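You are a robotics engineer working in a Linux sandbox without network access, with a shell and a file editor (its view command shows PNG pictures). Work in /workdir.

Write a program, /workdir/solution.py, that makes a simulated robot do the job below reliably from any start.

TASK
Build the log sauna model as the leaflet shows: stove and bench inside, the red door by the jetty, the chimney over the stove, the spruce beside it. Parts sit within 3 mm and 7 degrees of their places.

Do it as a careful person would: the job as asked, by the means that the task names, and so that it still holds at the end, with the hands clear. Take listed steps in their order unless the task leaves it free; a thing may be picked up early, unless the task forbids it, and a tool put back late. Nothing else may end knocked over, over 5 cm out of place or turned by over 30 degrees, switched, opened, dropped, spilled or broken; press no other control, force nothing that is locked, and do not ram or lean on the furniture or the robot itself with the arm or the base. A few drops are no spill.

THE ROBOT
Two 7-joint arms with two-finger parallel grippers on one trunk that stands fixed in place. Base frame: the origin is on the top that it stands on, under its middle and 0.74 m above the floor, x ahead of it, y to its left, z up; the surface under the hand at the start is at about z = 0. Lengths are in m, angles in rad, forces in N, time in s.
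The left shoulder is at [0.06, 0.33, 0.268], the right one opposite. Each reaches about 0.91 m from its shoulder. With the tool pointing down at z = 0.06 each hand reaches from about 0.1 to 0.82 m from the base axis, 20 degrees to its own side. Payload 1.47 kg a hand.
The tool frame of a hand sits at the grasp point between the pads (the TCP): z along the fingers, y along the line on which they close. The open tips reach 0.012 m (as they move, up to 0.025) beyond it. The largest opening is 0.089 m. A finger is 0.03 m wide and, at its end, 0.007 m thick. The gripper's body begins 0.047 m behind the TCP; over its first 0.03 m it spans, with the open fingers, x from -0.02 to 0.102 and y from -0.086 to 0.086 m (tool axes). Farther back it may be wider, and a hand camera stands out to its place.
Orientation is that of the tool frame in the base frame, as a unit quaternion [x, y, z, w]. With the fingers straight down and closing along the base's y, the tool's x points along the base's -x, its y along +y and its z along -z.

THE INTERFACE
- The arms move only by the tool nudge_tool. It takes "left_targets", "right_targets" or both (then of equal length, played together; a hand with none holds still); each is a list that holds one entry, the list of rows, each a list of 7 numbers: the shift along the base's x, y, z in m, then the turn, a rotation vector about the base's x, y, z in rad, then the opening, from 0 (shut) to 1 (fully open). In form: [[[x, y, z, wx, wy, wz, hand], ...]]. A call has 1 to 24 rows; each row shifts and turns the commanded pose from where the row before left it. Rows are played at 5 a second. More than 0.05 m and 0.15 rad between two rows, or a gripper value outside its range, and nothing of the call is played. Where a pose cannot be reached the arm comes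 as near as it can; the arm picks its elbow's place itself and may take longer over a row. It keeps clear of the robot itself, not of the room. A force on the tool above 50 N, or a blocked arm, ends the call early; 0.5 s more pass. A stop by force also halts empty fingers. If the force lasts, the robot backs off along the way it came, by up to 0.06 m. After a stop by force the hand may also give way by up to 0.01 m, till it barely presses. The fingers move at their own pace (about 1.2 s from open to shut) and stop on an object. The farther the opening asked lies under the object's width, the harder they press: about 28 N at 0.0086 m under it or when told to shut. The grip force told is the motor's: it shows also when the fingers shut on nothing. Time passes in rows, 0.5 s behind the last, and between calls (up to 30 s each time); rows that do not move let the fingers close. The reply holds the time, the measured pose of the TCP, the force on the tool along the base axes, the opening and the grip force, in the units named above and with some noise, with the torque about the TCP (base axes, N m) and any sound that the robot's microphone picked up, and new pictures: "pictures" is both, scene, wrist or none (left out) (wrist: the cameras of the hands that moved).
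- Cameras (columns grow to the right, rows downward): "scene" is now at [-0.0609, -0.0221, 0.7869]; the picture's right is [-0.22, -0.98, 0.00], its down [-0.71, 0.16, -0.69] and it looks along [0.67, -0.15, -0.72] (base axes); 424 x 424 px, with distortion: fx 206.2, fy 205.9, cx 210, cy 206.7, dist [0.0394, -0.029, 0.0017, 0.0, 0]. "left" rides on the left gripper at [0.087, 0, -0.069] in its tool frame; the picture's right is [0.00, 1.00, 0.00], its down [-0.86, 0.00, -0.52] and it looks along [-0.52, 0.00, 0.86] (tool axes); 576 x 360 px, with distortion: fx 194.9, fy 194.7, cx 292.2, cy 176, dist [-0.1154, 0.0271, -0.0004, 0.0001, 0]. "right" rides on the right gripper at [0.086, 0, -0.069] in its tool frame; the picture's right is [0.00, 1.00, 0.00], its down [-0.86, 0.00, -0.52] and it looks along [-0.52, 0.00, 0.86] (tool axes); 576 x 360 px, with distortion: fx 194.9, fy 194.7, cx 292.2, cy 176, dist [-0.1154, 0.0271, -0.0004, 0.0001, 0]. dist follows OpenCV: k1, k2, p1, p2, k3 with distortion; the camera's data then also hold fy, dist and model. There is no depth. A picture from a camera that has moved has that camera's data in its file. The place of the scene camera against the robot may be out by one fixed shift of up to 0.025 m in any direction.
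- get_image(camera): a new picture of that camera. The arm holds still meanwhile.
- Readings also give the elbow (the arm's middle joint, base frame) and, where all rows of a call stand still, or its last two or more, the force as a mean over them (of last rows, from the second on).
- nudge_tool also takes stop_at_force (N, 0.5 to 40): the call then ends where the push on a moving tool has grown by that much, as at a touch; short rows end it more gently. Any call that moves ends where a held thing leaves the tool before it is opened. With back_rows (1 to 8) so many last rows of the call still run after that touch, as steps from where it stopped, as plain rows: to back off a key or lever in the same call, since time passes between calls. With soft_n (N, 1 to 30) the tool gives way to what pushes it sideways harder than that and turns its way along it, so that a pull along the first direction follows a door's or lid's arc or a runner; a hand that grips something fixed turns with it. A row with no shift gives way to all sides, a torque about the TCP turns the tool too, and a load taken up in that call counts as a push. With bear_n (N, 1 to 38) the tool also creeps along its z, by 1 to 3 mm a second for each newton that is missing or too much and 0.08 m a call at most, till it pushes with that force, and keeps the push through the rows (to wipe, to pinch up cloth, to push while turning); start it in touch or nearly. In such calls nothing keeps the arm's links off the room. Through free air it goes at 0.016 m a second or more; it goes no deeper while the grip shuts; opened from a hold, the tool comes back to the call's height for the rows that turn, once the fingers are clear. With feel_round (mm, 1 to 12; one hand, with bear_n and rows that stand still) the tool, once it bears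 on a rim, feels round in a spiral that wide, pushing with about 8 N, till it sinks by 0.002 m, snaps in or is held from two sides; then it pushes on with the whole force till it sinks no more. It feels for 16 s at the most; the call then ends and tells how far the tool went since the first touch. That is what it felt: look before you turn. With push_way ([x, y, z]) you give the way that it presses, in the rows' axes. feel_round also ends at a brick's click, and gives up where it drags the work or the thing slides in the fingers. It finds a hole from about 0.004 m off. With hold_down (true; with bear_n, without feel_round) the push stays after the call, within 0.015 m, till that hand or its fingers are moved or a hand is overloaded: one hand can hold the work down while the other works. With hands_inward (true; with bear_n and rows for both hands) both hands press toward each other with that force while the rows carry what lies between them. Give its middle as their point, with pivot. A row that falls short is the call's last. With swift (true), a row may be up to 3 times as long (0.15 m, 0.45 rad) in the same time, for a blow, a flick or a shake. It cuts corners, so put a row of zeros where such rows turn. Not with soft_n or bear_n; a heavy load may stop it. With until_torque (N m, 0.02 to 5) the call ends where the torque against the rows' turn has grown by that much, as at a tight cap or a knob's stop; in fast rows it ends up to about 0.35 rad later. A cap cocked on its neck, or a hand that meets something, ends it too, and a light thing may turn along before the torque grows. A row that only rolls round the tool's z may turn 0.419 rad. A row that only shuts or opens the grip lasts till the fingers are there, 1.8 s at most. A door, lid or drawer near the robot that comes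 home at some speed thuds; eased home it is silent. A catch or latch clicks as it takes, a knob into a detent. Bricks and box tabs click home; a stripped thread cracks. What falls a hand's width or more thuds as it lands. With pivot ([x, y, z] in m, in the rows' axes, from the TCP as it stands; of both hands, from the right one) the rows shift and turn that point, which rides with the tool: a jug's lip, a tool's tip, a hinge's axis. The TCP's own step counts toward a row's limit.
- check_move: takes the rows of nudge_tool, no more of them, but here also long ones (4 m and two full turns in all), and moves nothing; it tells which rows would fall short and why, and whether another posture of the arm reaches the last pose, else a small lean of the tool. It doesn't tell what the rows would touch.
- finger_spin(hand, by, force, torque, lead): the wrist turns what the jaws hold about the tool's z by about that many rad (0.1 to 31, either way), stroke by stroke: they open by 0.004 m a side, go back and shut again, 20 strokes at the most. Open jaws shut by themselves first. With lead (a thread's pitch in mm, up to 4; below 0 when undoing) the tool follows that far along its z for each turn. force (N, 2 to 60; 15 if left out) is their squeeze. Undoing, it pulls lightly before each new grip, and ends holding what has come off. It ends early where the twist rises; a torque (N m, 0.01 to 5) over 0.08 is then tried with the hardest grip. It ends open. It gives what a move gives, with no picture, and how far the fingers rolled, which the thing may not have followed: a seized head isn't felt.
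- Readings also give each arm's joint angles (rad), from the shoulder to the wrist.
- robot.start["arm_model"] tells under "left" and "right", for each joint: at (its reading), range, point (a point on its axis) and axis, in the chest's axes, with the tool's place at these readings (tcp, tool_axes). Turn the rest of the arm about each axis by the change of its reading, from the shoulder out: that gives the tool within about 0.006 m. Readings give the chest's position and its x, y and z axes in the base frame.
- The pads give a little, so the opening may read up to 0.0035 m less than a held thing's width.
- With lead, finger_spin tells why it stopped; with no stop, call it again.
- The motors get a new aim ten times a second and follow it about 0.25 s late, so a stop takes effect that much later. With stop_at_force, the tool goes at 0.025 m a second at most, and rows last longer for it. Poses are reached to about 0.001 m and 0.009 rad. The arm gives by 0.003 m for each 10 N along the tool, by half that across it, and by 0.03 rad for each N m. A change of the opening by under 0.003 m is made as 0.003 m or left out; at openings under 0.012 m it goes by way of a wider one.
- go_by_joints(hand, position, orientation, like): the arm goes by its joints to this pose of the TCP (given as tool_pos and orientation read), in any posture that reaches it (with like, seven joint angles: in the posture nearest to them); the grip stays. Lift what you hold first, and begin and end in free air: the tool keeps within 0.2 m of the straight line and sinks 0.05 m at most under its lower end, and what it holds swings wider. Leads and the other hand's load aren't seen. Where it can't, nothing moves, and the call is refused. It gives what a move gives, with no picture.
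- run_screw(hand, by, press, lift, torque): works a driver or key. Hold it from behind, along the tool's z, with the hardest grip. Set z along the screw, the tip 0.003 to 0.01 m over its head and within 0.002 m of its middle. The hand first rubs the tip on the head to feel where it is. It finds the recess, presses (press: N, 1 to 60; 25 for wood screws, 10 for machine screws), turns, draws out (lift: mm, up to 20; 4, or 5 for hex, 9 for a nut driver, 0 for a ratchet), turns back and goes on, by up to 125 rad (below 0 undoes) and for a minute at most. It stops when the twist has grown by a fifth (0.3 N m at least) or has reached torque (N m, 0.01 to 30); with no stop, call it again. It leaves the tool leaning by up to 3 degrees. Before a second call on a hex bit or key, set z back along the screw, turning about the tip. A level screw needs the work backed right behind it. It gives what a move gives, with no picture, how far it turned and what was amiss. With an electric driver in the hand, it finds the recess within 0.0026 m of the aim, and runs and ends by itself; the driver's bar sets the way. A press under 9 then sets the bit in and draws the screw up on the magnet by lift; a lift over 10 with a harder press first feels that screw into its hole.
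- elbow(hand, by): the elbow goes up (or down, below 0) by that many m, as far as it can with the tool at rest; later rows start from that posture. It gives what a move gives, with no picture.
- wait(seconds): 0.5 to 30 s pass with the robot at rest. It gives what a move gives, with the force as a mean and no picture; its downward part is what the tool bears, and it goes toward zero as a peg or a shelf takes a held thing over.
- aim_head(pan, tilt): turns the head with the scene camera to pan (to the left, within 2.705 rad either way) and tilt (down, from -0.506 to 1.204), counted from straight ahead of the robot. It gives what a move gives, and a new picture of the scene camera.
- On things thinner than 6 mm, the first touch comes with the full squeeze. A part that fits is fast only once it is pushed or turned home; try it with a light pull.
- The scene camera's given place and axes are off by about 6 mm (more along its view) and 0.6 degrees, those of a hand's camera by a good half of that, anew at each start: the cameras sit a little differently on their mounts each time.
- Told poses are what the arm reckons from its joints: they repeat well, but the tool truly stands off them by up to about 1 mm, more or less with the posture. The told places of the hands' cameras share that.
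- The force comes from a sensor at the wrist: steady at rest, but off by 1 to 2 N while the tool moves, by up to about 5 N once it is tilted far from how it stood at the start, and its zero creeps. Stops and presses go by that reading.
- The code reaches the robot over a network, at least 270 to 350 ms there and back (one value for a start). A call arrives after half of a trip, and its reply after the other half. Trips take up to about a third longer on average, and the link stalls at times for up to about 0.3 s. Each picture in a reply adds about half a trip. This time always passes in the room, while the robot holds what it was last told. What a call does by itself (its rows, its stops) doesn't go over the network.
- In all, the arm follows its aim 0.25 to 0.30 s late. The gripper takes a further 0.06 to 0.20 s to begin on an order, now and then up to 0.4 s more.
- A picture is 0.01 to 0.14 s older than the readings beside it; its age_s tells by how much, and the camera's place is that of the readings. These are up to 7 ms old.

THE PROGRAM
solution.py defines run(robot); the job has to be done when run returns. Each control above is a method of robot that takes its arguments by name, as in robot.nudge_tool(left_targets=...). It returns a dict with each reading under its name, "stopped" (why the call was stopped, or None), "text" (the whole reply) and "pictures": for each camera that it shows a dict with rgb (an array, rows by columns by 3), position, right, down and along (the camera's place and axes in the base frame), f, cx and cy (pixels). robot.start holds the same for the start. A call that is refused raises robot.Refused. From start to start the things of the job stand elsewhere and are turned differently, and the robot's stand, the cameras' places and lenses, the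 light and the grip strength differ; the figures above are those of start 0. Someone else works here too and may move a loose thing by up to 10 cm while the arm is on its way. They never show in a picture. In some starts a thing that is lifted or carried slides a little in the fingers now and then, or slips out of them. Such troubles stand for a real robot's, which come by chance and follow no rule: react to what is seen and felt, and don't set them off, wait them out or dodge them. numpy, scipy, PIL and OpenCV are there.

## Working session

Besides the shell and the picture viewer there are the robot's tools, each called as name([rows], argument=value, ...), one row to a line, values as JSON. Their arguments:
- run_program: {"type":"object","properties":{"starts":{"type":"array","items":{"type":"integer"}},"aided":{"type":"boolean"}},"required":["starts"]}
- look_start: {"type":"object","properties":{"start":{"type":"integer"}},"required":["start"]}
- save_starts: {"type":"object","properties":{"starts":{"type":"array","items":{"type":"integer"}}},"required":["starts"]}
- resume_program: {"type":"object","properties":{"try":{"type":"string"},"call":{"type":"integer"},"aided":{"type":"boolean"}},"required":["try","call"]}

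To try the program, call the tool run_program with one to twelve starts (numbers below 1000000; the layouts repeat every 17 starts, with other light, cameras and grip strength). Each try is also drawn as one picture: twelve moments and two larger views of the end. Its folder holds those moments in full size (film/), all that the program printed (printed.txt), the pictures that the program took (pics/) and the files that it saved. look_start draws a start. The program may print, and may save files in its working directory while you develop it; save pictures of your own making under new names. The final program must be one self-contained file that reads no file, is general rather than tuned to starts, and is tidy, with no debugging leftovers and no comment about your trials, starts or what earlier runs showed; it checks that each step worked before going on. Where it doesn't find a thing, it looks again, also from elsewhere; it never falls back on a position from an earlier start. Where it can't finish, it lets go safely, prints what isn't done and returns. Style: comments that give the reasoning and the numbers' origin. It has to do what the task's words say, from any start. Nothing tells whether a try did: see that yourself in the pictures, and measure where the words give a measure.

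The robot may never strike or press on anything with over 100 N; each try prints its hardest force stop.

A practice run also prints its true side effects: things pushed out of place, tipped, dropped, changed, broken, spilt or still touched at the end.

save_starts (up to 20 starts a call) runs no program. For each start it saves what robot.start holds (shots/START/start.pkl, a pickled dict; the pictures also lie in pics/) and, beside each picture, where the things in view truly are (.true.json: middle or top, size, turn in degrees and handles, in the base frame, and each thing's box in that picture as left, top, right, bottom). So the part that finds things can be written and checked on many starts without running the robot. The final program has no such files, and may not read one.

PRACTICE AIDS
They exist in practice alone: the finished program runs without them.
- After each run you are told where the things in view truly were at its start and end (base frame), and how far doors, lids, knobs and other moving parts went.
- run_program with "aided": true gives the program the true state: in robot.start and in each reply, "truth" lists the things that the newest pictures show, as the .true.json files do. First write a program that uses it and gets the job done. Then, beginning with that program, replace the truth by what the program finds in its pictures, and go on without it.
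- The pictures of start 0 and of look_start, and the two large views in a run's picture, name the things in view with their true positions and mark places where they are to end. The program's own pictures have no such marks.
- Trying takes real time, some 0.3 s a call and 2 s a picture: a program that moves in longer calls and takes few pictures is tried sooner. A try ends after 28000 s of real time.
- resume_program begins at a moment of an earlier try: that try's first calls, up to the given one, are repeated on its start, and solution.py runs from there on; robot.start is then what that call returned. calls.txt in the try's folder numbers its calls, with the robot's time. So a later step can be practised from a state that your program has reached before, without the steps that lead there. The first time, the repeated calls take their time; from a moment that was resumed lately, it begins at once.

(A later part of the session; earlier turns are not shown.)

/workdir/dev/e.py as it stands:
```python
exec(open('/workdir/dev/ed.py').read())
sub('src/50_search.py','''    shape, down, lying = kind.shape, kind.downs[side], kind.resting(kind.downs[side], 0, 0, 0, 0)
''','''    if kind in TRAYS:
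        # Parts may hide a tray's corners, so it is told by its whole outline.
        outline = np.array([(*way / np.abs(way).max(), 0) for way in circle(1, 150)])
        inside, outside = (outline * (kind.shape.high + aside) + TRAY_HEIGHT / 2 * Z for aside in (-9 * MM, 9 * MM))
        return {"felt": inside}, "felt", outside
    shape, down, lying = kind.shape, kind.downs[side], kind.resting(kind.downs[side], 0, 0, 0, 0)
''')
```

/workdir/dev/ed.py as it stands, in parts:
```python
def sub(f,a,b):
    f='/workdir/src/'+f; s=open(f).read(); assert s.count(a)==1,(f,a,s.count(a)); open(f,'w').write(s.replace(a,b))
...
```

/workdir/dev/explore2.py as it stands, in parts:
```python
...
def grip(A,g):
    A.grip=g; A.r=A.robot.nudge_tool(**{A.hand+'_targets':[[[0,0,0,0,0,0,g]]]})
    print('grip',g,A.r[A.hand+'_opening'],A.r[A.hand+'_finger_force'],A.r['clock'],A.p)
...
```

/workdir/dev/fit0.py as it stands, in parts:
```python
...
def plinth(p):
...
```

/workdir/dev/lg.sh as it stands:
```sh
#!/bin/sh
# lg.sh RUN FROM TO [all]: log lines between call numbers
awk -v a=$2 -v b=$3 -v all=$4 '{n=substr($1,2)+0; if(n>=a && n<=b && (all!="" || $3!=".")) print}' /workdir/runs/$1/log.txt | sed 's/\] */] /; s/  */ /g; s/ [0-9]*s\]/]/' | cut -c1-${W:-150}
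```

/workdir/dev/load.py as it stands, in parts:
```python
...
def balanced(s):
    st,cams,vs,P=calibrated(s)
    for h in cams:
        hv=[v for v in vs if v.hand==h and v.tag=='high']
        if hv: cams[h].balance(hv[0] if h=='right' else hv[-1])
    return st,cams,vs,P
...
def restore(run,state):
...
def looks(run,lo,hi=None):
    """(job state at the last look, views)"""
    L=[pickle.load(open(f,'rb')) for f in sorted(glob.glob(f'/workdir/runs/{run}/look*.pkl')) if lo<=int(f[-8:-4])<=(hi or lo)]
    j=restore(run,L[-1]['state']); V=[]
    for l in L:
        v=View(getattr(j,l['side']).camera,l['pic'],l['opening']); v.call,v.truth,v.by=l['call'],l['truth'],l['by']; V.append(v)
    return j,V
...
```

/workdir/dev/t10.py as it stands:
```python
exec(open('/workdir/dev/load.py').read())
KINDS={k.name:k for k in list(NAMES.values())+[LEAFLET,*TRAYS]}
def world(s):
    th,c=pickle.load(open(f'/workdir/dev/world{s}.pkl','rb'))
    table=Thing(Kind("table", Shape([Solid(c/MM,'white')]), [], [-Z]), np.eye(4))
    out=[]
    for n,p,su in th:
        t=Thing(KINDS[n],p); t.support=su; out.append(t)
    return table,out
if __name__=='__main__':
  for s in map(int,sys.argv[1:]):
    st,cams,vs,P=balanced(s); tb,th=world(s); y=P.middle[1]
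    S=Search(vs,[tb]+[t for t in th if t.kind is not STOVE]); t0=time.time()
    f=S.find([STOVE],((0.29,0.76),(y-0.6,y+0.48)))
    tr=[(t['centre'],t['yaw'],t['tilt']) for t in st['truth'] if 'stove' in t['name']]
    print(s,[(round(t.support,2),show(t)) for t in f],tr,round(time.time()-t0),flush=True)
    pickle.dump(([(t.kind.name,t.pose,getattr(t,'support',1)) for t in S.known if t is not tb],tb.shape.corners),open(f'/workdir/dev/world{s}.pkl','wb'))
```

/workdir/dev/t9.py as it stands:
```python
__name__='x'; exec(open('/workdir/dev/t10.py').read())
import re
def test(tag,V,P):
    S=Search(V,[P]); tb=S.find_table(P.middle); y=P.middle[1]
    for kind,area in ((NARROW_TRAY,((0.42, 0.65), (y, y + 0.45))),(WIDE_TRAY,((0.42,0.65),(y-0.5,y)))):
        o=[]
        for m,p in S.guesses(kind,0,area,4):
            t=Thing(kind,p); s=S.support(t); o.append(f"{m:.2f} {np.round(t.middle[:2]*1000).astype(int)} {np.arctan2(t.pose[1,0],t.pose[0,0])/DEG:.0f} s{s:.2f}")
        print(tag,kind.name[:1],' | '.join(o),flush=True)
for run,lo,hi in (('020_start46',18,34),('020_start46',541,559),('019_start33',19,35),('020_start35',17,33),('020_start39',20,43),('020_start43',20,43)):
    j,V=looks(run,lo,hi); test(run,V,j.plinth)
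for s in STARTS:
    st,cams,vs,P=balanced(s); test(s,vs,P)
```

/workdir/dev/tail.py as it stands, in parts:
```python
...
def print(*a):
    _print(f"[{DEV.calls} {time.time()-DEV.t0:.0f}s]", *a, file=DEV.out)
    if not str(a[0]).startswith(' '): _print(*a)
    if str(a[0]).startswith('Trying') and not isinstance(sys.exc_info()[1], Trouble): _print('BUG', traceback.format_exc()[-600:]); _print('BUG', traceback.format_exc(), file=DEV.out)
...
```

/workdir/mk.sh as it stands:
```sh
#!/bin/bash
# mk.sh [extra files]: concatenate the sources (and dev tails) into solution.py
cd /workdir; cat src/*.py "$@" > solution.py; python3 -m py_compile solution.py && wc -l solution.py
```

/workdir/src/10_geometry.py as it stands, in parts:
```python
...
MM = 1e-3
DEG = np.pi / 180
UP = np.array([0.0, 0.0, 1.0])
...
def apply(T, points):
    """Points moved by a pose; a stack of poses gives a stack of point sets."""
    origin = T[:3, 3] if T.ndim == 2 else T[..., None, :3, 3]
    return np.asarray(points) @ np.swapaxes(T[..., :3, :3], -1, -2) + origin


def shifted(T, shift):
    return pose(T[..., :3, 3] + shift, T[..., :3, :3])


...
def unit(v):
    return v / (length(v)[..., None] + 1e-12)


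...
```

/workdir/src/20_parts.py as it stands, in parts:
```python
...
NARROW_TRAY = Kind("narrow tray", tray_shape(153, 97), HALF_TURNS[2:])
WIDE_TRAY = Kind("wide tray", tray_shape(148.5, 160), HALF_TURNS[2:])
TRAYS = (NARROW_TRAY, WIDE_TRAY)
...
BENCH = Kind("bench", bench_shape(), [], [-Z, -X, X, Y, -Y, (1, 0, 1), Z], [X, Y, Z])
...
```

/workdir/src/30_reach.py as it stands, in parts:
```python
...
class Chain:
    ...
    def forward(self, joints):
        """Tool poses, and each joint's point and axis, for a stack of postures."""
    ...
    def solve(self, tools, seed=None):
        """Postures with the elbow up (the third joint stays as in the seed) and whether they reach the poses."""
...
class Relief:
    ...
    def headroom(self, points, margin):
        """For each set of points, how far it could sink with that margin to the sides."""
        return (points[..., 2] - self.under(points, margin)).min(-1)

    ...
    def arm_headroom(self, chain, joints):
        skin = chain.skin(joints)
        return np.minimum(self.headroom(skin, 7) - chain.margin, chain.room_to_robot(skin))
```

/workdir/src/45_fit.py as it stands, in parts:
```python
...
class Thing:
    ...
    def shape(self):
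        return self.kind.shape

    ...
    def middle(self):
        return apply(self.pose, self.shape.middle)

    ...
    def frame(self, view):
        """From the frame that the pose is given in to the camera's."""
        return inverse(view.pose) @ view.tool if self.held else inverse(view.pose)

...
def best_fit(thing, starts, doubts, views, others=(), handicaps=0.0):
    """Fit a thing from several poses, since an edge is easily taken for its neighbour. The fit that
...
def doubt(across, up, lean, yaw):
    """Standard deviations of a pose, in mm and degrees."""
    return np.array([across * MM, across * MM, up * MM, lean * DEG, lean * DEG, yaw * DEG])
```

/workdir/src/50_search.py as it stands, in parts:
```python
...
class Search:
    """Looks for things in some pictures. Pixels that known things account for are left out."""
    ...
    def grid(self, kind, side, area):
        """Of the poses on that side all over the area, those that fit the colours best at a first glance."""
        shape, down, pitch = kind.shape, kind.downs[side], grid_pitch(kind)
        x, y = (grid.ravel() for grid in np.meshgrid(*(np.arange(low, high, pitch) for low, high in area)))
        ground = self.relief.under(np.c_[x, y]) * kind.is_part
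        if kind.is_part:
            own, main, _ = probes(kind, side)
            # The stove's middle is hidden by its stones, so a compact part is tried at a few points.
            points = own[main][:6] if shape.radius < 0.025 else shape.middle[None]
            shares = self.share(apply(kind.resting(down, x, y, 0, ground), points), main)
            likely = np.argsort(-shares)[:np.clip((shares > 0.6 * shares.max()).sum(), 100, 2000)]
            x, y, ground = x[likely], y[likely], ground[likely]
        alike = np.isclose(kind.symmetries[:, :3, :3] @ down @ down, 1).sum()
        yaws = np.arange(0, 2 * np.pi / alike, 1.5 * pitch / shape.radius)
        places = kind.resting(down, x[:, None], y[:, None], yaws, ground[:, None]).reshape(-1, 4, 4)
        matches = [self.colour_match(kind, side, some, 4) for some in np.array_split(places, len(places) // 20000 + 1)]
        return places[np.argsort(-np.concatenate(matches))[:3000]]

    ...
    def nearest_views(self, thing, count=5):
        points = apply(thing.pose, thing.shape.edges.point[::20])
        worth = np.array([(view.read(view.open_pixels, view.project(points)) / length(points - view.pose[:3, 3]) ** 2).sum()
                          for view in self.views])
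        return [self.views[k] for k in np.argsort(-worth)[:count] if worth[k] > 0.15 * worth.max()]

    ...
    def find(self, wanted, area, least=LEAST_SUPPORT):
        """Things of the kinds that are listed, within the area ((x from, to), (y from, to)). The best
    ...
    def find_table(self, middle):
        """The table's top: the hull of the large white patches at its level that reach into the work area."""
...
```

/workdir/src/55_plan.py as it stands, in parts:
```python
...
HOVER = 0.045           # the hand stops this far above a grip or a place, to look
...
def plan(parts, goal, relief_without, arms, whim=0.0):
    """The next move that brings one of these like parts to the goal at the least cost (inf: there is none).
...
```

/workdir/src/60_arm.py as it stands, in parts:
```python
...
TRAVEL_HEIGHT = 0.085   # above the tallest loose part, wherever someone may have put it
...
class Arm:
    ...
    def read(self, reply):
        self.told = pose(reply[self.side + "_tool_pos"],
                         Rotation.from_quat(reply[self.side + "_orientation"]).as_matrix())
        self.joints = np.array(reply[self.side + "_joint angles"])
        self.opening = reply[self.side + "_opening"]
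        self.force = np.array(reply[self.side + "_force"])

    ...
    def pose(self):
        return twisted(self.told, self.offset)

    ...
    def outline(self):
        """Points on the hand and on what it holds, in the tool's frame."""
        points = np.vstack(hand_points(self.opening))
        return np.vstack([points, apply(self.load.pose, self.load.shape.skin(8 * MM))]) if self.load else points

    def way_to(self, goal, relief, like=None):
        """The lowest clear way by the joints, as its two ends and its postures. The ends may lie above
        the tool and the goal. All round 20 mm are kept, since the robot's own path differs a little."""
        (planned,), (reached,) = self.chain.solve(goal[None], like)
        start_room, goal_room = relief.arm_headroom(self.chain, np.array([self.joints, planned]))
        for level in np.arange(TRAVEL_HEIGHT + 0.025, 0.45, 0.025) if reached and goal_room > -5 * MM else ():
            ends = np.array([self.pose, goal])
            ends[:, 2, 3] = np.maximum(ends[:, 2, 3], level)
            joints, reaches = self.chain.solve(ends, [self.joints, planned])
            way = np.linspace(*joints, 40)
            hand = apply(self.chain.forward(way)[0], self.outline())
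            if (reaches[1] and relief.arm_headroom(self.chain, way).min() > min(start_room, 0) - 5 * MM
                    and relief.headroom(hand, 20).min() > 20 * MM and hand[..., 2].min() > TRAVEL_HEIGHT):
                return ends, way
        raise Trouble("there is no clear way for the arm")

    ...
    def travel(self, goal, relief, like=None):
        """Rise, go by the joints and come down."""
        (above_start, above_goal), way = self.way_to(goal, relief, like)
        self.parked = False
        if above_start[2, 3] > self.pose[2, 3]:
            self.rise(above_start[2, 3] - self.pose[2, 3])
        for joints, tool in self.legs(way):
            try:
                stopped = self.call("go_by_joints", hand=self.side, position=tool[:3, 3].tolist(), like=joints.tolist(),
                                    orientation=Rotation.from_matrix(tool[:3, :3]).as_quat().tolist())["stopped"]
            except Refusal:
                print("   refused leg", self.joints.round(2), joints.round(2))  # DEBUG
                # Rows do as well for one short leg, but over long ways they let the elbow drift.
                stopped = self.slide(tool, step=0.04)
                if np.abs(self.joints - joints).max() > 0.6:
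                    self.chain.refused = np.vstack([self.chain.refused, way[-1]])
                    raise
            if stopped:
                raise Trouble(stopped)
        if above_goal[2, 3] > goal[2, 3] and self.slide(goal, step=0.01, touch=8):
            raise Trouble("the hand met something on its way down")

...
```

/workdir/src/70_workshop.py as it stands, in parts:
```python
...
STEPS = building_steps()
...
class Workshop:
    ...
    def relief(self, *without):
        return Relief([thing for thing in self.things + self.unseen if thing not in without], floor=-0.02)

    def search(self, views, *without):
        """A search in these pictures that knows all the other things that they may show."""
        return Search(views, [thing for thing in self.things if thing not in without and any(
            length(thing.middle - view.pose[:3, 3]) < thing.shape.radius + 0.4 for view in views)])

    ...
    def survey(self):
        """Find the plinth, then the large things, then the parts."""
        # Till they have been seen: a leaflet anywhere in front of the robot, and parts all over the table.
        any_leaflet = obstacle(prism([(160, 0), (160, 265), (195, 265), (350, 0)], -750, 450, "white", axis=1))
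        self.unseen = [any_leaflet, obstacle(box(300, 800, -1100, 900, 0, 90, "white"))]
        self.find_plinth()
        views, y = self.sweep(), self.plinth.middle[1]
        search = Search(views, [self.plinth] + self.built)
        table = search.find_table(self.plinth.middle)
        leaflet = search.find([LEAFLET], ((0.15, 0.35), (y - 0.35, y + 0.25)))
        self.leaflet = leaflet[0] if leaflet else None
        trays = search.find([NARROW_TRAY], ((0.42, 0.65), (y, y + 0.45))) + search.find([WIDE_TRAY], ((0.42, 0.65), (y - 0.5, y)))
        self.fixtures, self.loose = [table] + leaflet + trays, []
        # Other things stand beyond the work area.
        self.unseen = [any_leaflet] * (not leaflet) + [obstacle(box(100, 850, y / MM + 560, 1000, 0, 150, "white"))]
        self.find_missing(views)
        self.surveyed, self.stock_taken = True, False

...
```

```bash
cd /workdir && cat dev/ed.py; sed -i "s#'src/50_search.py'#'50_search.py'#" dev/e.py && python3 dev/e.py && sed -i 's/S.guesses(kind,0,area,4)/S.guesses(kind,0,area,2)/' dev/t9.py && OMP_NUM_THREADS=1 python3 dev/t9.py | paste - - 
```

```text
def sub(f,a,b):
    f='/workdir/src/'+f; s=open(f).read(); assert s.count(a)==1,(f,a,s.count(a)); open(f,'w').write(s.replace(a,b))
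def between(f,a,b,new):
    f='/workdir/src/'+f; s=open(f).read(); assert s.count(a)==1,(f,a,s.count(a)); i=s.index(a); j=s.index(b,i+1) if b else len(s); open(f,'w').write(s[:i]+new+s[j:])
020_start46 n 0.75 [ 519 -218] 178 s0.56 | 0.51 [ 585 -224] -2 s0.31	020_start46 w 0.59 [ 534 -765] 0 s0.41 | 0.46 [ 544 -753] 90 s0.28
020_start46 n 0.71 [ 519 -218] 178 s0.48 | 0.49 [ 441 -215] -2 s0.25	020_start46 w 0.53 [ 532 -764] 1 s0.44 | 0.53 [ 542 -753] 91 s0.35
019_start33 n 0.74 [ 532 -216] -0 s0.53 | 0.51 [ 479 -272] 90 s0.20	019_start33 w 0.55 [ 534 -765] 0 s0.34 | 0.48 [ 523 -754] 90 s0.26
020_start35 n 0.76 [ 532 -215] 1 s0.43 | 0.53 [ 585 -214] 0 s0.32	020_start35 w 0.63 [ 534 -767] -180 s0.38 | 0.57 [ 545 -755] 90 s0.33
020_start39 n 0.71 [525 134] 2 s0.50 | 0.45 [620 139] 3 s0.19	020_start39 w 0.68 [ 537 -415] 0 s0.54 | 0.53 [ 526 -403] 90 s0.42
020_start43 n 0.75 [533  84] -0 s0.54 | 0.53 [591  84] 0 s0.24	020_start43 w 0.69 [ 536 -465] 0 s0.46 | 0.51 [ 549 -454] 90 s0.26
17 n 0.70 [536  83] -0 s0.54 | 0.51 [595  84] 0 s0.26	17 w 0.62 [ 531 -467] 1 s0.44 | 0.54 [ 520 -458] 91 s0.29
18 n 0.79 [ 534 -212] -0 s0.63 | 0.55 [ 584 -213] 0 s0.32	18 w 0.62 [ 534 -765] -180 s0.41 | 0.56 [ 545 -754] 90 s0.28
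19 n 0.79 [ 537 -217] -0 s0.50 | 0.53 [ 591 -213] 0 s0.27	19 w 0.68 [ 537 -765] -180 s0.45 | 0.55 [ 526 -754] 90 s0.35
20 n 0.72 [522  77] 4 s0.44 | 0.48 [593  81] 4 s0.26	20 w 0.63 [ 539 -466] 1 s0.46 | 0.53 [ 536 -456] 91 s0.28
22 n 0.66 [523 135] 2 s0.54 | 0.45 [618 139] 2 s0.14	22 w 0.66 [ 535 -417] 0 s0.38 | 0.54 [ 529 -406] 90 s0.26
23 n 0.76 [ 531 -120] 4 s0.52 | 0.51 [ 594 -116] 2 s0.28	23 w 0.60 [ 533 -664] 0 s0.33 | 0.53 [ 522 -653] 90 s0.33
24 n 0.68 [528 372] -1 s0.46 | 0.52 [623 370] -0 s0.21	24 w 0.59 [ 537 -166] 1 s0.34 | 0.46 [ 547 -155] 90 s0.24
26 n 0.68 [534  85] -1 s0.48 | 0.47 [479 143] 90 s0.26	26 w 0.65 [ 534 -465] 0 s0.47 | 0.52 [ 544 -455] 90 s0.27
28 n 0.68 [536  84] 180 s0.65 | 0.51 [595  84] -0 s0.31	28 w 0.65 [ 536 -465] 0 s0.42 | 0.55 [ 536 -454] 90 s0.21
29 n 0.77 [ 525 -218] 178 s0.59 | 0.53 [ 619 -224] -2 s0.20	29 w 0.59 [ 537 -765] 0 s0.42 | 0.48 [ 548 -753] 90 s0.24
32 n 0.71 [ 535 -214] -1 s0.49 | 0.56 [ 586 -216] -0 s0.36	32 w 0.67 [ 535 -764] 0 s0.45 | 0.52 [ 526 -755] 89 s0.22
33 n 0.76 [ 532 -216] -0 s0.45 | 0.50 [ 627 -216] 0 s0.17	33 w 0.54 [ 535 -763] 0 s0.38 | 0.50 [ 526 -755] 89 s0.17
```

```bash
cd /workdir && cat > dev/e.py <<'E'
exec(open('/workdir/dev/ed.py').read())
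sub('50_search.py','''        yaws = np.arange(0, 2 * np.pi / alike, 1.5 * pitch / shape.radius)
''','''        # The trays stand about square to the table's edge.
        yaws = np.arange(*((-0.4, 0.4) if kind in TRAYS else (0, 2 * np.pi / alike)), 1.5 * pitch / shape.radius)
''')
sub('70_workshop.py','''        self.fixtures, self.loose = [table] + leaflet + trays, []
''','''        for tray in trays:
            # Its rim is 4 mm wide, and the rim's one edge is easily taken for the other.
            starts = shifted(tray.pose, 4 * MM * np.array(list(itertools.product((0, -1, 1), (0, -1, 1), [0]))))
            best_fit(tray, starts, doubt(2, 0.001, 0.001, 1), search.nearest_views(tray))
        self.fixtures, self.loose = [table] + leaflet + trays, []
''')
E
python3 dev/e.py; cat > dev/t9b.py <<'E'
__name__='x'; exec(open('/workdir/dev/t10.py').read())
def test(tag,V,P):
    S=Search(V,[P]); tb=S.find_table(P.middle); y=P.middle[1]; o=[]
    for kind,area in ((NARROW_TRAY,((0.42, 0.65), (y, y + 0.45))),(WIDE_TRAY,((0.42,0.65),(y-0.5,y)))):
        t,=S.find([kind],area); a=np.round(t.middle[:2]*1000).astype(int)
        starts = shifted(t.pose, 4 * MM * np.array(list(itertools.product((0, -1, 1), (0, -1, 1), [0]))))
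        g=best_fit(t, starts, doubt(2, 0.001, 0.001, 1), S.nearest_views(t))
        o.append(f"{a} -> {np.round(t.middle[:2]*1000).astype(int)} {np.arctan2(t.pose[1,0],t.pose[0,0])/DEG:.1f} s{t.support:.2f} e{g:.2f}")
    print(tag,' | '.join(o),flush=True)
for run,lo,hi in (('020_start46',18,34),('020_start46',541,559),('019_start33',19,35),('020_start35',17,33),('020_start39',20,43),('020_start43',20,43)):
    j,V=looks(run,lo,hi); test(run,V,j.plinth)
for s in (29,33,18,22,26):
    st,cams,vs,P=balanced(s); test(s,vs,P)
E
OMP_NUM_THREADS=1 python3 dev/t9b.py; W=200 dev/lg.sh 020_start46 176 190
```

```text
020_start46 [ 522 -218] -> [ 523 -218] -2.2 s0.62 e0.74 | [ 534 -765] -> [ 532 -765] -0.1 s0.41 e0.67
020_start46 [ 522 -218] -> [ 522 -218] -2.2 s0.58 e0.76 | [ 532 -764] -> [ 532 -764] 0.8 s0.44 e0.73
019_start33 [ 536 -212] -> [ 532 -212] -0.1 s0.56 e0.71 | [ 534 -765] -> [ 534 -765] 0.2 s0.36 e0.59
020_start35 [ 536 -214] -> [ 532 -214] 0.0 s0.57 e0.76 | [ 534 -767] -> [ 533 -767] 0.0 s0.39 e0.64
020_start39 [524 138] -> [528 138] 2.2 s0.57 e0.72 | [ 537 -415] -> [ 534 -415] 0.1 s0.54 e0.74
020_start43 [534  88] -> [534  88] 0.0 s0.55 e0.71 | [ 536 -465] -> [ 535 -465] 0.2 s0.46 e0.63
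29 [ 525 -218] -> [ 525 -218] -2.2 s0.63 e0.78 | [ 537 -765] -> [ 535 -765] 0.1 s0.44 e0.68
33 [ 536 -212] -> [ 532 -212] -0.1 s0.58 e0.72 | [ 535 -765] -> [ 535 -766] 0.1 s0.38 e0.58
18 [ 535 -212] -> [ 531 -212] -0.1 s0.65 e0.79 | [ 535 -765] -> [ 532 -765] -0.0 s0.42 e0.68
22 [523 135] -> [523 139] 2.3 s0.54 e0.79 | [ 535 -416] -> [ 535 -416] 0.3 s0.40 e0.53
26 [535  87] -> [532  87] -0.0 s0.62 e0.82 | [ 534 -466] -> [ 532 -466] 0.0 s0.46 e0.67
[179] short -1.0 [ 0.2 -0. -1. -1.2 0.4 -0.9] [ 0.3 -1.2 -0.1]
[183] let go 0.81 [-0. -0.3 -0. 1.8 7.4 6. ]
[183] == step 1 bench 0
[183] take right bench [627, -781, 25] yaw -54 tilt 0 s0.83 cost 2.5 final True handover False slant [0, 0] grip [ -6. -10. 47.] w 14
[183] Trying again, since there is no clear way for the arm.
[183] == step 1 bench 1
[183] take right bench [627, -781, 25] yaw -54 tilt 0 s0.83 cost 2.5 final True handover False slant [0, 0] grip [ -6. -10. 47.] w 14
[183] Trying again, since there is no clear way for the arm.
[183] == step 1 bench 2
[183] take right bench [627, -781, 25] yaw -54 tilt 0 s0.83 cost 2.6 final True handover False slant [15, 15] grip [-6. -9. 50.] w 14
[183] way r [ 0.18 0.13 -0.47 2.42 2.1 0.3 0.83] [-0.57 1.06 -0.44 0.84 0.66 1.31 1.54]
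[188] confirm False bench [627, -781, 25] yaw -54 tilt 0 s0.00 [0. 0. 0. 0. 0. 0.] 0
[188] examine bench [627, -781, 25] yaw -54 tilt 0 s0.00
[188] way r [-0.58 1.08 -0.42 0.82 0.65 1.3 1.55] [-0.5 1.02 -0.36 0.88 0.32 1.29 -0. ]
```

```bash
cd /workdir && cat src/30_reach.py | sed -n 1,160p; cat dev/tail.py
```

```text
# ---------------------------------------------------------------------------
# Reach and room
# ---------------------------------------------------------------------------

def link_points(spacing, rollers, collar, top=1.0):
    """Points on the hull of rollers (x, z, from y, to y, radius) and a collar (x, z, radius), up to a height."""
    corners = [(u, y, w) for x, z, y0, y1, radius in rollers for u, w in circle(radius, 12, x, z) for y in (y0, y1)]
    corners += [(collar[0], *p) for p in circle(collar[2], 12, 0, collar[1])]
    points = Shape([Solid(corners, "white")]).skin(spacing * MM)
    return points[points[:, 2] < top].astype(np.float32)


# The links' hulls (mm, from pictures; x along the link, y along its hinge), each after the numbers of the
# joints that give its origin, its x and its y. The upper arm bulges to the left and the forearm to the right.
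LINKS = ((0, 2, 1, link_points(13, [(0, 0, 40, 100, 50), (105, 0, -45, 100, 50)], (195, 0, 48), top=0.01)),
         (0, 2, 3, link_points(16, [(293, -52, 0, 70, 46)], (195, 0, 48), top=-0.01)),
         (3, 4, 3, link_points(16, [(0, 0, -90, 0, 45), (110, 77, -90, 30, 42)], (200, 77, 42), top=0.03)),
         (4, 4, 5, link_points(28, [(0, 0, -90, 70, 44)], (-142, 0, 42))),
         (5, 6, 5, link_points(28, [(0, 0, -45, 70, 44), (0, 76, -42, 42, 44)], (97, 76, 44))))


class Chain:
    """One arm's kinematics, from the model that the robot gives of itself."""

    def __init__(self, start, side):
        model = start["arm_model"][side]
        chest = pose(start["chest position"], np.transpose(start["chest axes"]))
        self.at = np.array(model["at"])
        self.points = apply(chest, model["point"])
        self.axes = unit(np.array(model["axis"]) @ chest[:3, :3].T)
        self.tool = chest @ pose(model["tcp"], Rotation.from_matrix(np.transpose(model["tool_axes"])).as_matrix())
        self.shoulder = self.points[0]
        self.sense = np.sign(self.axes[0, 2])       # the left arm counts its odd joints the other way
        # Plans stay off the joints' ends, where the arm swings its elbow down to go on,
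        # and off the straight elbow (0.4 rad), where it cannot follow a row.
        self.low, self.high = np.array(model["range"]).T + [[0.3], [-0.3]]
        self.low[3] = 0.6
        self.margin = 8 * MM        # the links touch things 4 mm before their hulls here do
        self.refused = np.zeros((0, 7))     # postures that the robot would not take

    def forward(self, joints):
        """Tool poses, and each joint's point and axis, for a stack of postures."""
        rotation, shift, points, axes = np.eye(3)[None], np.zeros((len(joints), 3)), [], []
        for point, axis, angle in zip(self.points, self.axes, (joints - self.at).T[..., None, None]):
            points.append(rotation @ point + shift)
            axes.append(np.broadcast_to(rotation @ axis, shift.shape))
            cross = np.cross(np.eye(3), axis)
            rotation = rotation @ (np.eye(3) + np.sin(angle) * cross + (1 - np.cos(angle)) * (cross @ cross))
            shift = points[-1] - rotation @ point
        return pose(shift, rotation) @ self.tool, np.stack(points, 1), np.stack(axes, 1)

    def solve(self, tools, seed=None):
        """Postures with the elbow up (the third joint stays as in the seed) and whether they reach the poses."""
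        joints = self.rough_postures(tools) if seed is None else np.array(seed, float)
        busy = np.arange(len(tools))
        for _ in range(25):
            reached, points, axes = self.forward(joints[busy])
            error = twist_between(reached, tools[busy]) * [1, 1, 1, 0.3, 0.3, 0.3]
            jacobian = np.concatenate([np.cross(axes, reached[:, None, :3, 3] - points), 0.3 * axes], 2)
            jacobian[:, 2] = 0
            damped = jacobian.transpose(0, 2, 1) @ jacobian + 1e-4 * np.eye(6)
            step = (jacobian @ np.linalg.solve(damped, error[..., None]))[..., 0]
            joints[busy] += step / np.maximum(1, np.abs(step).max(1, keepdims=True) / 0.5)
            joints[:, 3] = np.maximum(joints[:, 3], 0.5)
            busy = busy[length(error) > 0.5 * MM]
            if not len(busy):
                break
        joints[:, 6] = (joints[:, 6] + np.pi) % (2 * np.pi) - np.pi
        reaches = ((joints > self.low) & (joints < self.high)).all(1)
        reaches[busy] = False
        return joints, reaches

    def rough_postures(self, tools):
        """A half-bent arm that faces each pose's wrist, with the hand rolled to suit."""
        way = apply(tools, [[0, 0, -0.25]])[:, 0] - self.shoulder
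        joints = np.tile([0, 0.3, 0, 1.6, 0, 1.2, 0], (len(tools), 1))
        heading = np.arctan2(way[:, 1], way[:, 0])
        # Turned to the right, the shoulder's bulge would face the leaflet: there the third joint takes a share.
        share = 0.7 * np.clip(heading + 0.15, -1, 0)
        joints[:, 0], joints[:, 2] = self.sense * (heading - share), self.sense * share
        roll = Rotation.from_matrix((inverse(self.forward(joints)[0]) @ tools)[:, :3, :3]).as_quat()
        joints[:, 6] = self.sense * 2 * np.arctan(roll[:, 2] / (roll[:, 3] + 1e-12))
        return joints

    def skin(self, joints):
        """Points on the arm's links, for a stack of postures."""
        _, points, axes = self.forward(joints)
        frames = ((points[:, origin], self.sense * axes[:, along], axes[:, hinge], link) for origin, along, hinge, link in LINKS)
        return np.concatenate([apply(pose(origin, np.stack([x, y, np.cross(x, y)], -1)).astype(np.float32), link)
                               for origin, x, y, link in frames], 1)

    def room_to_robot(self, skin):
        """How far these points stay from the other arm, parked upright over its shoulder, and from the head's mast."""
        columns = ((self.shoulder[0], -self.shoulder[1], 0.095), (-0.06, 0, 0.075))
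        return np.min([np.hypot(skin[..., 0] - x, skin[..., 1] - y).min(-1) - radius for x, y, radius in columns], 0)

    def distrust(self, joints):
        """A cost for postures like those that the robot has refused."""
        return 10 * np.exp(-(length(joints[:, None, :6] - self.refused[:, :6]) / 0.3) ** 2).sum(1)


class Relief:
    """A height map of the table and what stands on it, with cells of 1 mm. A pose that is free
    in such a map can also be reached from straight above, which is how the hands come and go."""

    def __init__(self, things, area=((0.1, 0.85), (-1.2, 1.0)), floor=0.0):
        self.corner, self.floor = np.array(area)[:, 0], floor
        self.height = np.full(np.rint(np.ptp(area, axis=1) / MM).astype(int), floor, np.float32)
        self.widened = {0: self.height}
        for thing in things:
            self.add(thing)

    def add(self, thing):
        self.widened = {0: self.height}
        for solid in thing.shape.solids:
            self.add_solid(solid, thing.pose)

    def add_solid(self, solid, place):
        (i0, i1), (j0, j1) = ((cells.min(), cells.max() + 1) for cells in self.cells(apply(place, solid.corners)))
        x, y = np.ogrid[i0:i1, j0:j1]
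        x, y = x * MM + self.corner[0], y * MM + self.corner[1]
        top, bottom = np.inf, -np.inf
        for a, b, c, d in solid.planes @ inverse(place):
            z = -(a * x + b * y + d) / (c + 1e-12)
            top, bottom = (np.minimum(top, z), bottom) if c + 1e-12 > 0 else (top, np.maximum(bottom, z))
        window = self.height[i0:i1, j0:j1]
        np.maximum(window, np.where(top >= bottom, top, self.floor), out=window, casting="unsafe")

    def cells(self, points):
        return [((points[..., k] - corner) / MM + 0.5).clip(0, size - 1).astype(int)
                for k, (corner, size) in enumerate(zip(self.corner.tolist(), self.height.shape))]

    def under(self, points, margin=0):
        """The greatest height within so many mm of each point."""
        if margin not in self.widened:
            disc = cv2.getStructuringElement(cv2.MORPH_ELLIPSE if margin < 8 else cv2.MORPH_RECT, (2 * margin + 1,) * 2)
            self.widened[margin] = cv2.dilate(self.height, disc)
        i, j = self.cells(points)
        return self.widened[margin].ravel()[i * self.height.shape[1] + j]

    def headroom(self, points, margin):
        """For each set of points, how far it could sink with that margin to the sides."""
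        return (points[..., 2] - self.under(points, margin)).min(-1)

    def let_down(self, shape, place, pivot):
        """The pose in which a thing comes to rest if its weight acts at the pivot: it may lean on a tray's edge."""
        for _ in range(3):
            points = apply(place, shape.skin(4 * MM))
            centre = apply(place, shape.middle) + pivot
            lifts = np.c_[np.ones(len(points)), (points - centre)[:, :2]]
            lift, slope_x, slope_y = linprog([1, 0, 0], -lifts, points[:, 2] - self.under(points),
                                             bounds=[(None, None), (-0.15, 0.15), (-0.15, 0.15)]).x
            place = twisted(pose(centre), [0, 0, lift, slope_y, -slope_x, 0]) @ pose(-centre) @ place
        return place

    def arm_headroom(self, chain, joints):
        skin = chain.skin(joints)
        return np.minimum(self.headroom(skin, 7) - chain.margin, chain.room_to_robot(skin))




# ---- dev tail ----
import pickle, time, traceback, sys
np.set_printoptions(precision=3, suppress=True, linewidth=170)
def show(t): return f"{t.kind.name} {np.round(t.middle*1000).astype(int).tolist()} yaw {np.arctan2(t.pose[1,0],t.pose[0,0])/DEG:.0f} tilt {np.arccos(np.clip(t.pose[2,2],-1,1))/DEG:.0f} s{t.support:.2f}"
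DEV = SimpleNamespace(calls=0, t0=time.time(), job=None, looks=0, reply=None, out=open('log.txt', 'w', buffering=1))
_print = print
def print(*a):
    _print(f"[{DEV.calls} {time.time()-DEV.t0:.0f}s]", *a, file=DEV.out)
    if not str(a[0]).startswith(' '): _print(*a)
    if str(a[0]).startswith('Trying') and not isinstance(sys.exc_info()[1], Trouble): _print('BUG', traceback.format_exc()[-600:]); _print('BUG', traceback.format_exc(), file=DEV.out)
def _wrap(cls, name, before=None, after=None):
    old = getattr(cls, name)
    def new(self, *a, **k):
        if before: before(self, *a, **k)
        r = old(self, *a, **k)
        if after: after(self, r, *a, **k)
        return r
    setattr(cls, name, new)
def _state(j):
    f = lambda t: dict(vars(t), kind=t.kind.name, corners=t.shape.corners if t.kind.name in ('table', 'obstacle') else None)
    return dict(plinth=j.plinth and f(j.plinth), **{n: [f(t) for t in getattr(j, n)] for n in ('fixtures', 'loose', 'built', 'unseen')},
                flags={k: v for k, v in vars(j).items() if isinstance(v, (int, bool, np.ndarray))},
                arms=[dict({k: v for k, v in vars(a).items() if k not in ('robot', 'chain', 'camera', 'load')}, load=a.load and f(a.load), correction=a.camera.correction, white=a.camera.white) for a in j.arms])
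class _Over(BaseException): pass
_read = Arm.read
def _readw(arm, r):
    _read(arm, r)
    if DEV.job and r is not arm.robot.start:
        DEV.calls += 1; DEV.reply = r
        print(f"      . {arm.side[0]} {sys._getframe(2).f_code.co_name}/{sys._getframe(3).f_code.co_name} t{r['clock']:.0f}", (arm.told[:3, 3] * 1000).round(1), f"o{arm.opening*1000:.1f}", arm.force, (r['stopped'] or '')[:110].replace('the force on the tool changed by as much as was asked; the commanded pose now lies on the ', 'TOUCH'), [l for l in r['text'].splitlines() if 'sound' in l or 'heard' in l] or '')
        if time.time() - DEV.t0 > LIMIT: raise _Over
Arm.read = _readw
def _looked(arm, view):
    r = DEV.reply; DEV.looks += 1
    pickle.dump(dict(call=DEV.calls, side=arm.side, pic=r['pictures'][arm.side], opening=arm.opening, truth=r.get('truth'), state=_state(DEV.job), by=sys._getframe(2).f_code.co_name), open(f'look{DEV.calls:04d}.pkl', 'wb'))
_wrap(Arm, 'look', after=_looked)
def _checkpoint(j, step):
    pickle.dump(_state(j), open(f'state{DEV.calls:04d}.pkl', 'wb')); print(' == step', step, KIT[step].name, j.troubles)
_wrap(Builder, 'advance', before=_checkpoint)
_wrap(Builder, 'survey', after=lambda j, r: [print('    ', show(t), round(t.redness or 0, 2)) for t in j.things])
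_wrap(Builder, 'note', after=lambda j, r, part, views: j.surveyed and print('   note', sys._getframe(2).f_code.co_name, show(part)))
_wrap(Builder, 'examine', before=lambda j, part, *a: print('   examine', show(part)))
_wrap(Builder, 'find_near', before=lambda j, kind, point, *a: print('   find_near', kind.name, (point * 1000).round()))
_wrap(Builder, 'sweep', before=lambda j: print('   sweep; missing', len(j.missing()), [k.name for k in j.missing()][:3]))
_wrap(Builder, 'calibrate', before=lambda j, a: setattr(DEV, 'cal', a.calibrated), after=lambda j, r, a: DEV.cal or print('   calibrated', a.side, twist_between(np.eye(4), a.camera.correction) * 1000, show(j.plinth)))
def _conf(j, part, views): DEV.before = part.pose
_wrap(Builder, 'confirm', before=_conf, after=lambda j, r, part, views: print('   confirm', r, show(part), (twist_between(DEV.before, part.pose) * 1000).round(1), round(part.redness or 0, 2)))
_sl = lambda T: round(np.arccos(np.clip(-T[2, 2], -1, 1)) / DEG)
_wrap(Builder, 'take', before=lambda j, m: print('   take', m.arm.side, show(m.part), f'cost {m.cost:.1f} final {m.final} handover {bool(m.handover)} slant', [_sl(m.part.pose @ m.frame @ m.grip.tool), _sl(m.place @ (m.handover or m).grip.tool)], 'grip', (m.grip.tool[:3, 3] * 1000).round(), 'w', round(m.grip.width * 1000)))
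_wrap(Builder, 'drag', before=lambda j, m: print('   drag', m.arm.side, show(m.part), _sl(m.part.pose @ m.drag.tool), 'to', show(Thing(m.part.kind, m.drag.way[-1]))))
_wrap(Builder, 'unload', before=lambda j, a, *r: print('   unload', a.side, a.load.kind.name, a.empty, a.load.astray))
_wrap(Builder, 'find_leaflet', after=lambda j, r: print('   leaflet', show(j.leaflet)))
_wrap(Builder, 'slide_leaflet', before=lambda j, w: print('   slide_leaflet to', show(Thing(LEAFLET, w[-1]))))
_wrap(Arm, 'way_to', after=lambda a, r, *x: print('      way', a.side[0], a.joints.round(2), r[1][-1].round(2)))
def _restore(j, d):
    kinds = {k.name: k for k in globals().values() if isinstance(k, Kind)}
    def f(x):
        k = kinds.get(x['kind']) or Kind(x['kind'], Shape([Solid(x['corners'] / MM, 'white')]), [], [-Z])
        t = Thing(k, x['pose']); vars(t).update({a: b for a, b in x.items() if a not in ('kind', 'corners')}); return t
    j.plinth = d['plinth'] and f(d['plinth']); vars(j).update(d['flags'])
    for n in ('fixtures', 'loose', 'built', 'unseen'): setattr(j, n, [f(x) for x in d[n]])
    j.leaflet = next((t for t in j.fixtures if t.kind is LEAFLET), None)
    for a, x in zip(j.arms, d['arms']):
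        vars(a).update({k: v for k, v in x.items() if k not in ('load', 'correction', 'white')})
        a.load = x['load'] and f(x['load']); a.camera.correction, a.camera.white = x['correction'], x['white']
LIMIT, _run, _Builder = 3300, run, Builder
def run(robot):
    import os, resource
    start = robot.start
    def made(robot):
        if start['clock'] > 0:
            d, n = open('/workdir/dev/resume.txt').read().split(); DEV.calls = int(n)
            robot.start = pickle.load(open(f'/workdir/runs/{d}/start.pkl', 'rb'))
        pickle.dump(robot.start, open('start.pkl', 'wb')); j = _Builder(robot)
        if start['clock'] > 0: _restore(j, pickle.load(open(f'/workdir/runs/{d}/state{int(n):04d}.pkl', 'rb')))
        DEV.job = j
        return j
    globals()['Builder'] = made
    try:
        if os.path.exists('/workdir/dev/hook.py'): exec(open('/workdir/dev/hook.py').read(), globals())
        _run(robot)
    except (Exception, _Over):
        print(traceback.format_exc()[-700:])
    pickle.dump(_state(DEV.job), open('final.pkl', 'wb'))
    print('end: built', len(DEV.job.built), f'{time.time()-DEV.t0:.0f}s cpu {time.process_time():.0f}s rss {resource.getrusage(0).ru_maxrss // 1000}')
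```

```bash
cd /workdir && cat > dev/t9.py <<'E'
__name__='x'; exec(open('/workdir/dev/t10.py').read())
j=restore('020_start46',183); j.leaflet=j.fixtures[1]
parts=[p for p in j.loose if p.kind is BENCH]
m=plan(parts,j.plinth.pose@STEPS[1][1],j.relief,j.arms,0)
arm=m.arm; tool=m.part.pose@m.frame@m.grip.tool; relief=j.relief()
room = relief.headroom(apply(tool, arm.outline()), 8)
goal=shifted(tool, max(HOVER, 0.02 - room) * UP)
print(goal[:3,3], arm.pose[:3,3], arm.joints)
(planned,), (reached,) = arm.chain.solve(goal[None], None)
print(planned,reached, relief.arm_headroom(arm.chain, np.array([arm.joints, planned])))
for level in np.arange(TRAVEL_HEIGHT + 0.025, 0.45, 0.025):
    ends = np.array([arm.pose, goal]); ends[:, 2, 3] = np.maximum(ends[:, 2, 3], level)
    joints, reaches = arm.chain.solve(ends, [arm.joints, planned])
    way = np.linspace(*joints, 40)
    hand = apply(arm.chain.forward(way)[0], arm.outline())
    print(round(level,3),reaches,joints.round(2).ravel(),np.round([relief.arm_headroom(arm.chain, way).min(),relief.headroom(hand, 20).min(),hand[...,2].min()],3))
E
OMP_NUM_THREADS=1 python3 dev/t9.py
```

```text
[ 0.615 -0.782  0.101] [ 0.529 -0.475  0.105] [ 0.18   0.127 -0.466  2.419  2.096  0.3    0.829]
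[-0.566  1.173 -0.373  0.611  0.349  1.395 -1.406] True [0.173 0.156]
0.11 [ True False] [ 0.19  0.11 -0.47  2.43  2.08  0.29  0.85 -0.57  1.18 -0.37  0.58  0.35  1.42 -1.4 ] [0.153 0.055 0.087]
0.135 [ True False] [ 0.2   0.03 -0.47  2.44  1.94  0.23  0.98 -0.6   1.21 -0.37  0.5   0.35  1.52 -1.38] [0.14  0.054 0.094]
0.16 [ True False] [ 0.22 -0.04 -0.47  2.46  1.76  0.18  1.15 -0.62  1.21 -0.37  0.5   0.35  1.6  -1.37] [0.134 0.043 0.084]
0.185 [ True False] [ 0.24 -0.12 -0.47  2.49  1.53  0.14  1.38 -0.58  1.06 -0.37  0.52  0.33  1.59 -1.38] [0.164 0.134 0.162]
0.21 [ True False] [ 0.24 -0.2  -0.47  2.53  1.22  0.12  1.67 -0.58  1.02 -0.37  0.5   0.33  1.66 -1.38] [0.167 0.159 0.187]
0.235 [ True False] [ 0.21 -0.28 -0.47  2.56  0.88  0.13  1.98 -0.62  1.09 -0.37  0.5   0.35  1.82 -1.33] [0.146 0.114 0.154]
0.26 [ True False] [ 0.18 -0.34 -0.47  2.57  0.6   0.17  2.22 -0.73  1.3  -0.37  0.5   0.45  2.18 -1.19] [ 0.037 -0.008  0.032]
0.285 [ True False] [ 0.16 -0.39 -0.47  2.55  0.41  0.23  2.39 -0.78  1.74 -0.37  1.97  2.47  2.97  0.8 ] [-0.502 -0.431 -0.192]
0.31 [ True False] [ 0.15 -0.43 -0.47  2.51  0.28  0.3   2.51 -0.59  0.4  -0.37  2.99  2.74  1.91  1.3 ] [-0.207 -0.192  0.032]
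0.335 [ True False] [ 0.15 -0.46 -0.47  2.46  0.19  0.37  2.59 -0.33 -0.3  -0.37  2.68  3.15  0.43  1.39] [0.031 0.1   0.144]
0.36 [ True False] [ 0.15 -0.48 -0.47  2.41  0.13  0.44  2.66 -0.28 -0.19 -0.37  2.31  3.35 -0.04  1.29] [0.162 0.174 0.199]
0.385 [ True False] [ 0.16 -0.5  -0.47  2.35  0.08  0.51  2.7  -0.34  0.18 -0.37  1.61  3.39 -0.61  1.43] [0.165 0.231 0.282]
0.41 [ True False] [ 0.17 -0.51 -0.47  2.29  0.05  0.58  2.74 -0.28  0.05 -0.37  1.78  3.27 -0.49  1.5 ] [0.164 0.228 0.273]
0.435 [False False] [ 0.18 -0.51 -0.47  2.22  0.03  0.64  2.77 -0.36  0.34 -0.37  1.23  3.26 -0.89  1.64] [0.166 0.282 0.329]
```

```bash
cd /workdir && cat > dev/e.py <<'E'
exec(open('/workdir/dev/ed.py').read())
sub('60_arm.py','''        for level in np.arange(TRAVEL_HEIGHT + 0.025, 0.45, 0.025) if reached and goal_room > -5 * MM else ():
            ends = np.array([self.pose, goal])
            ends[:, 2, 3] = np.maximum(ends[:, 2, 3], level)
''','''        levels = np.arange(TRAVEL_HEIGHT + 0.025, 0.45, 0.025) if reached and goal_room > -5 * MM else ()
        # Near the end of its reach the arm gets higher only by drawing in.
        for drawn_in, level in itertools.product((0, 0.015, 0.03), levels):
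            ends = np.array([self.pose, shifted(goal, drawn_in * unit((self.chain.shoulder - goal[:3, 3]) * [1, 1, 0]))])
            ends[:, 2, 3] = np.maximum(ends[:, 2, 3], level)
''')
sub('60_arm.py','''        if above_goal[2, 3] > goal[2, 3] and self.slide''','''        if (above_goal != goal).any() and self.slide''')
E
python3 dev/e.py; W=200 dev/lg.sh 020_start46 34 183 | grep -v '\] way ' | grep -v "log \[\|gable \["
```

```text
[34] table [475, -297, 0] yaw 0 tilt 0 s0.00 0
[34] leaflet [243, -526, 130] yaw 3 tilt 0 s0.45 0
[34] narrow tray [523, -218, 4] yaw 178 tilt 0 s0.63 0
[34] wide tray [497, -765, 4] yaw 180 tilt 0 s0.21 0
[34] plinth [563, -457, 15] yaw -178 tilt 0 s0.00 0
[34] roof [457, -888, 39] yaw -149 tilt 5 s0.33 0
[34] bench [627, -781, 25] yaw -54 tilt 0 s0.83 0
[34] spruce [386, -186, 41] yaw 28 tilt 0 s0.46 0
[34] chimney [381, -276, 30] yaw -70 tilt 0 s0.71 0
[34] stove [713, -897, 11] yaw -174 tilt 90 s0.60 0
[34] examine roof [457, -888, 39] yaw -149 tilt 5 s0.33
[41] confirm True roof [457, -888, 38] yaw -149 tilt 5 s0.50 [ 0.2 -0.5 -0.7 -1.6 -1.4 -1.2] 0
[41] note examine roof [457, -888, 38] yaw -149 tilt 5 s0.50
[52] examine spruce [386, -186, 41] yaw 28 tilt 0 s0.46
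[59] confirm True spruce [386, -186, 41] yaw 29 tilt 0 s0.43 [-0.3 -0.3 0.2 -1.2 1.3 3.4] 0
[59] note examine spruce [386, -186, 41] yaw 39 tilt 0 s0.43
[63] leaflet leaflet [243, -528, 130] yaw 3 tilt 0 s0.45
[63] slide_leaflet to leaflet [196, -718, 130] yaw -10 tilt 0 s0.00
[83] leaflet leaflet [184, -712, 130] yaw -11 tilt 0 s0.45
[83] == step 0 stove 0
[83] drag right stove [713, -897, 11] yaw -174 tilt 90 s0.60 50 to stove [673, -833, 11] yaw 150 tilt 90 s0.00
[86] confirm True stove [713, -897, 11] yaw -174 tilt 90 s0.60 [ 0.8 -0.4 0.1 0. 0.2 43.9] 0
[92] examine stove [672, -832, 8] yaw 72 tilt 90 s0.60
[105] confirm False stove [672, -832, 8] yaw 72 tilt 90 s0.00 [0. 0. 0. 0. 0. 0.] 0
[105] note examine stove [702, -871, 11] yaw -71 tilt 90 s0.42
[105] == step 0 stove 0
[105] take right stove [702, -871, 11] yaw -71 tilt 90 s0.42 cost 18.8 final False handover False slant [45, 45] grip [-20. -6. 17.] w 35
[109] confirm True stove [703, -871, 11] yaw -70 tilt 90 s0.58 [ 0.3 -0.3 -0.2 -0. -0.1 -2.9] 0
[114] examine stove [703, -871, 11] yaw -70 tilt 90 s0.58
[127] confirm True stove [701, -871, 11] yaw 15 tilt 90 s0.33 [-1.3 0.2 0. 3. -1.4 7.7] 0
[127] note examine stove [706, -870, 11] yaw 75 tilt 90 s0.51
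[127] Trying again, since the fingers did not get hold of the stove.
[127] == step 0 stove 1
[127] take right stove [706, -870, 11] yaw 75 tilt 90 s0.51 cost 19.3 final False handover False slant [45, 45] grip [-23. 9. 17.] w 35
[131] confirm True stove [706, -870, 11] yaw 98 tilt 90 s0.66 [-0. 0.3 0.2 0.1 0.3 2.3] 0
[138] load 0.9 [-0.1 -0.1 0.1 -1. 0.3 -0.2] 34.7
[144] load 1.0 [-0.1 -0.1 0. -1.4 0.2 -0.1] 34.7
[148] short -0.7 [ 0.3 0.4 -0.7 -0.6 -3.7 2.4] [-0.3 0.3 0.5]
[152] let go 0.96 [-0.2 -0.1 -0. 0.8 -2.8 2.7]
[152] == step 0 stove 1
[152] take right stove [486, -32, 10] yaw 2 tilt 90 s0.96 cost 6.5 final True handover False slant [45, 45] grip [-21. -0. 46.] w 22
[156] confirm True stove [486, -31, 11] yaw -0 tilt 90 s0.46 [-0.2 0.4 0.5 -0.2 -0.8 1.2] 0
[163] load 0.94 [-0. 0. 0.3 -1.7 3.3 2.5] 22.1
[169] load 0.86 [-1.3 0.1 1.7 -0.8 0.1 0.8] 22.1
[169] plinth 0.93 [-0.1 0.2 0. 0. 0. -0.6]
[173] short 8.0 [ 0.2 -0.4 8. -3.6 -0.5 0.5] [-0.4 0.2 0.5]
[175] load 0.72 [ 1.3 0. 0.3 -0.7 -6.2 1.2] 22.1
[175] plinth 0.94 [0.3 0. 0. 0. 0. 0.4]
[179] short -1.0 [ 0.2 -0. -1. -1.2 0.4 -0.9] [ 0.3 -1.2 -0.1]
[183] let go 0.81 [-0. -0.3 -0. 1.8 7.4 6. ]
[183] == step 1 bench 0
[183] take right bench [627, -781, 25] yaw -54 tilt 0 s0.83 cost 2.5 final True handover False slant [0, 0] grip [ -6. -10. 47.] w 14
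[183] Trying again, since there is no clear way for the arm.
[183] == step 1 bench 1
[183] take right bench [627, -781, 25] yaw -54 tilt 0 s0.83 cost 2.5 final True handover False slant [0, 0] grip [ -6. -10. 47.] w 14
[183] Trying again, since there is no clear way for the arm.
[183] == step 1 bench 2
[183] take right bench [627, -781, 25] yaw -54 tilt 0 s0.83 cost 2.6 final True handover False slant [15, 15] grip [-6. -9. 50.] w 14
```

```bash
cd /workdir && sed -i 's/^LIMIT, _run, _Builder = 3300/LIMIT, _run, _Builder = 4800/' dev/tail.py && ./mk.sh dev/tail.py && python3 -c "import ast;ast.parse(open('solution.py').read())" && ls dev/hook.py 2>/dev/null; df -h /workdir | tail -1; du -sh runs
```

```text
2443 solution.py
/dev/vda        252G  4.3G   77G   6% /
2.7G	runs
```

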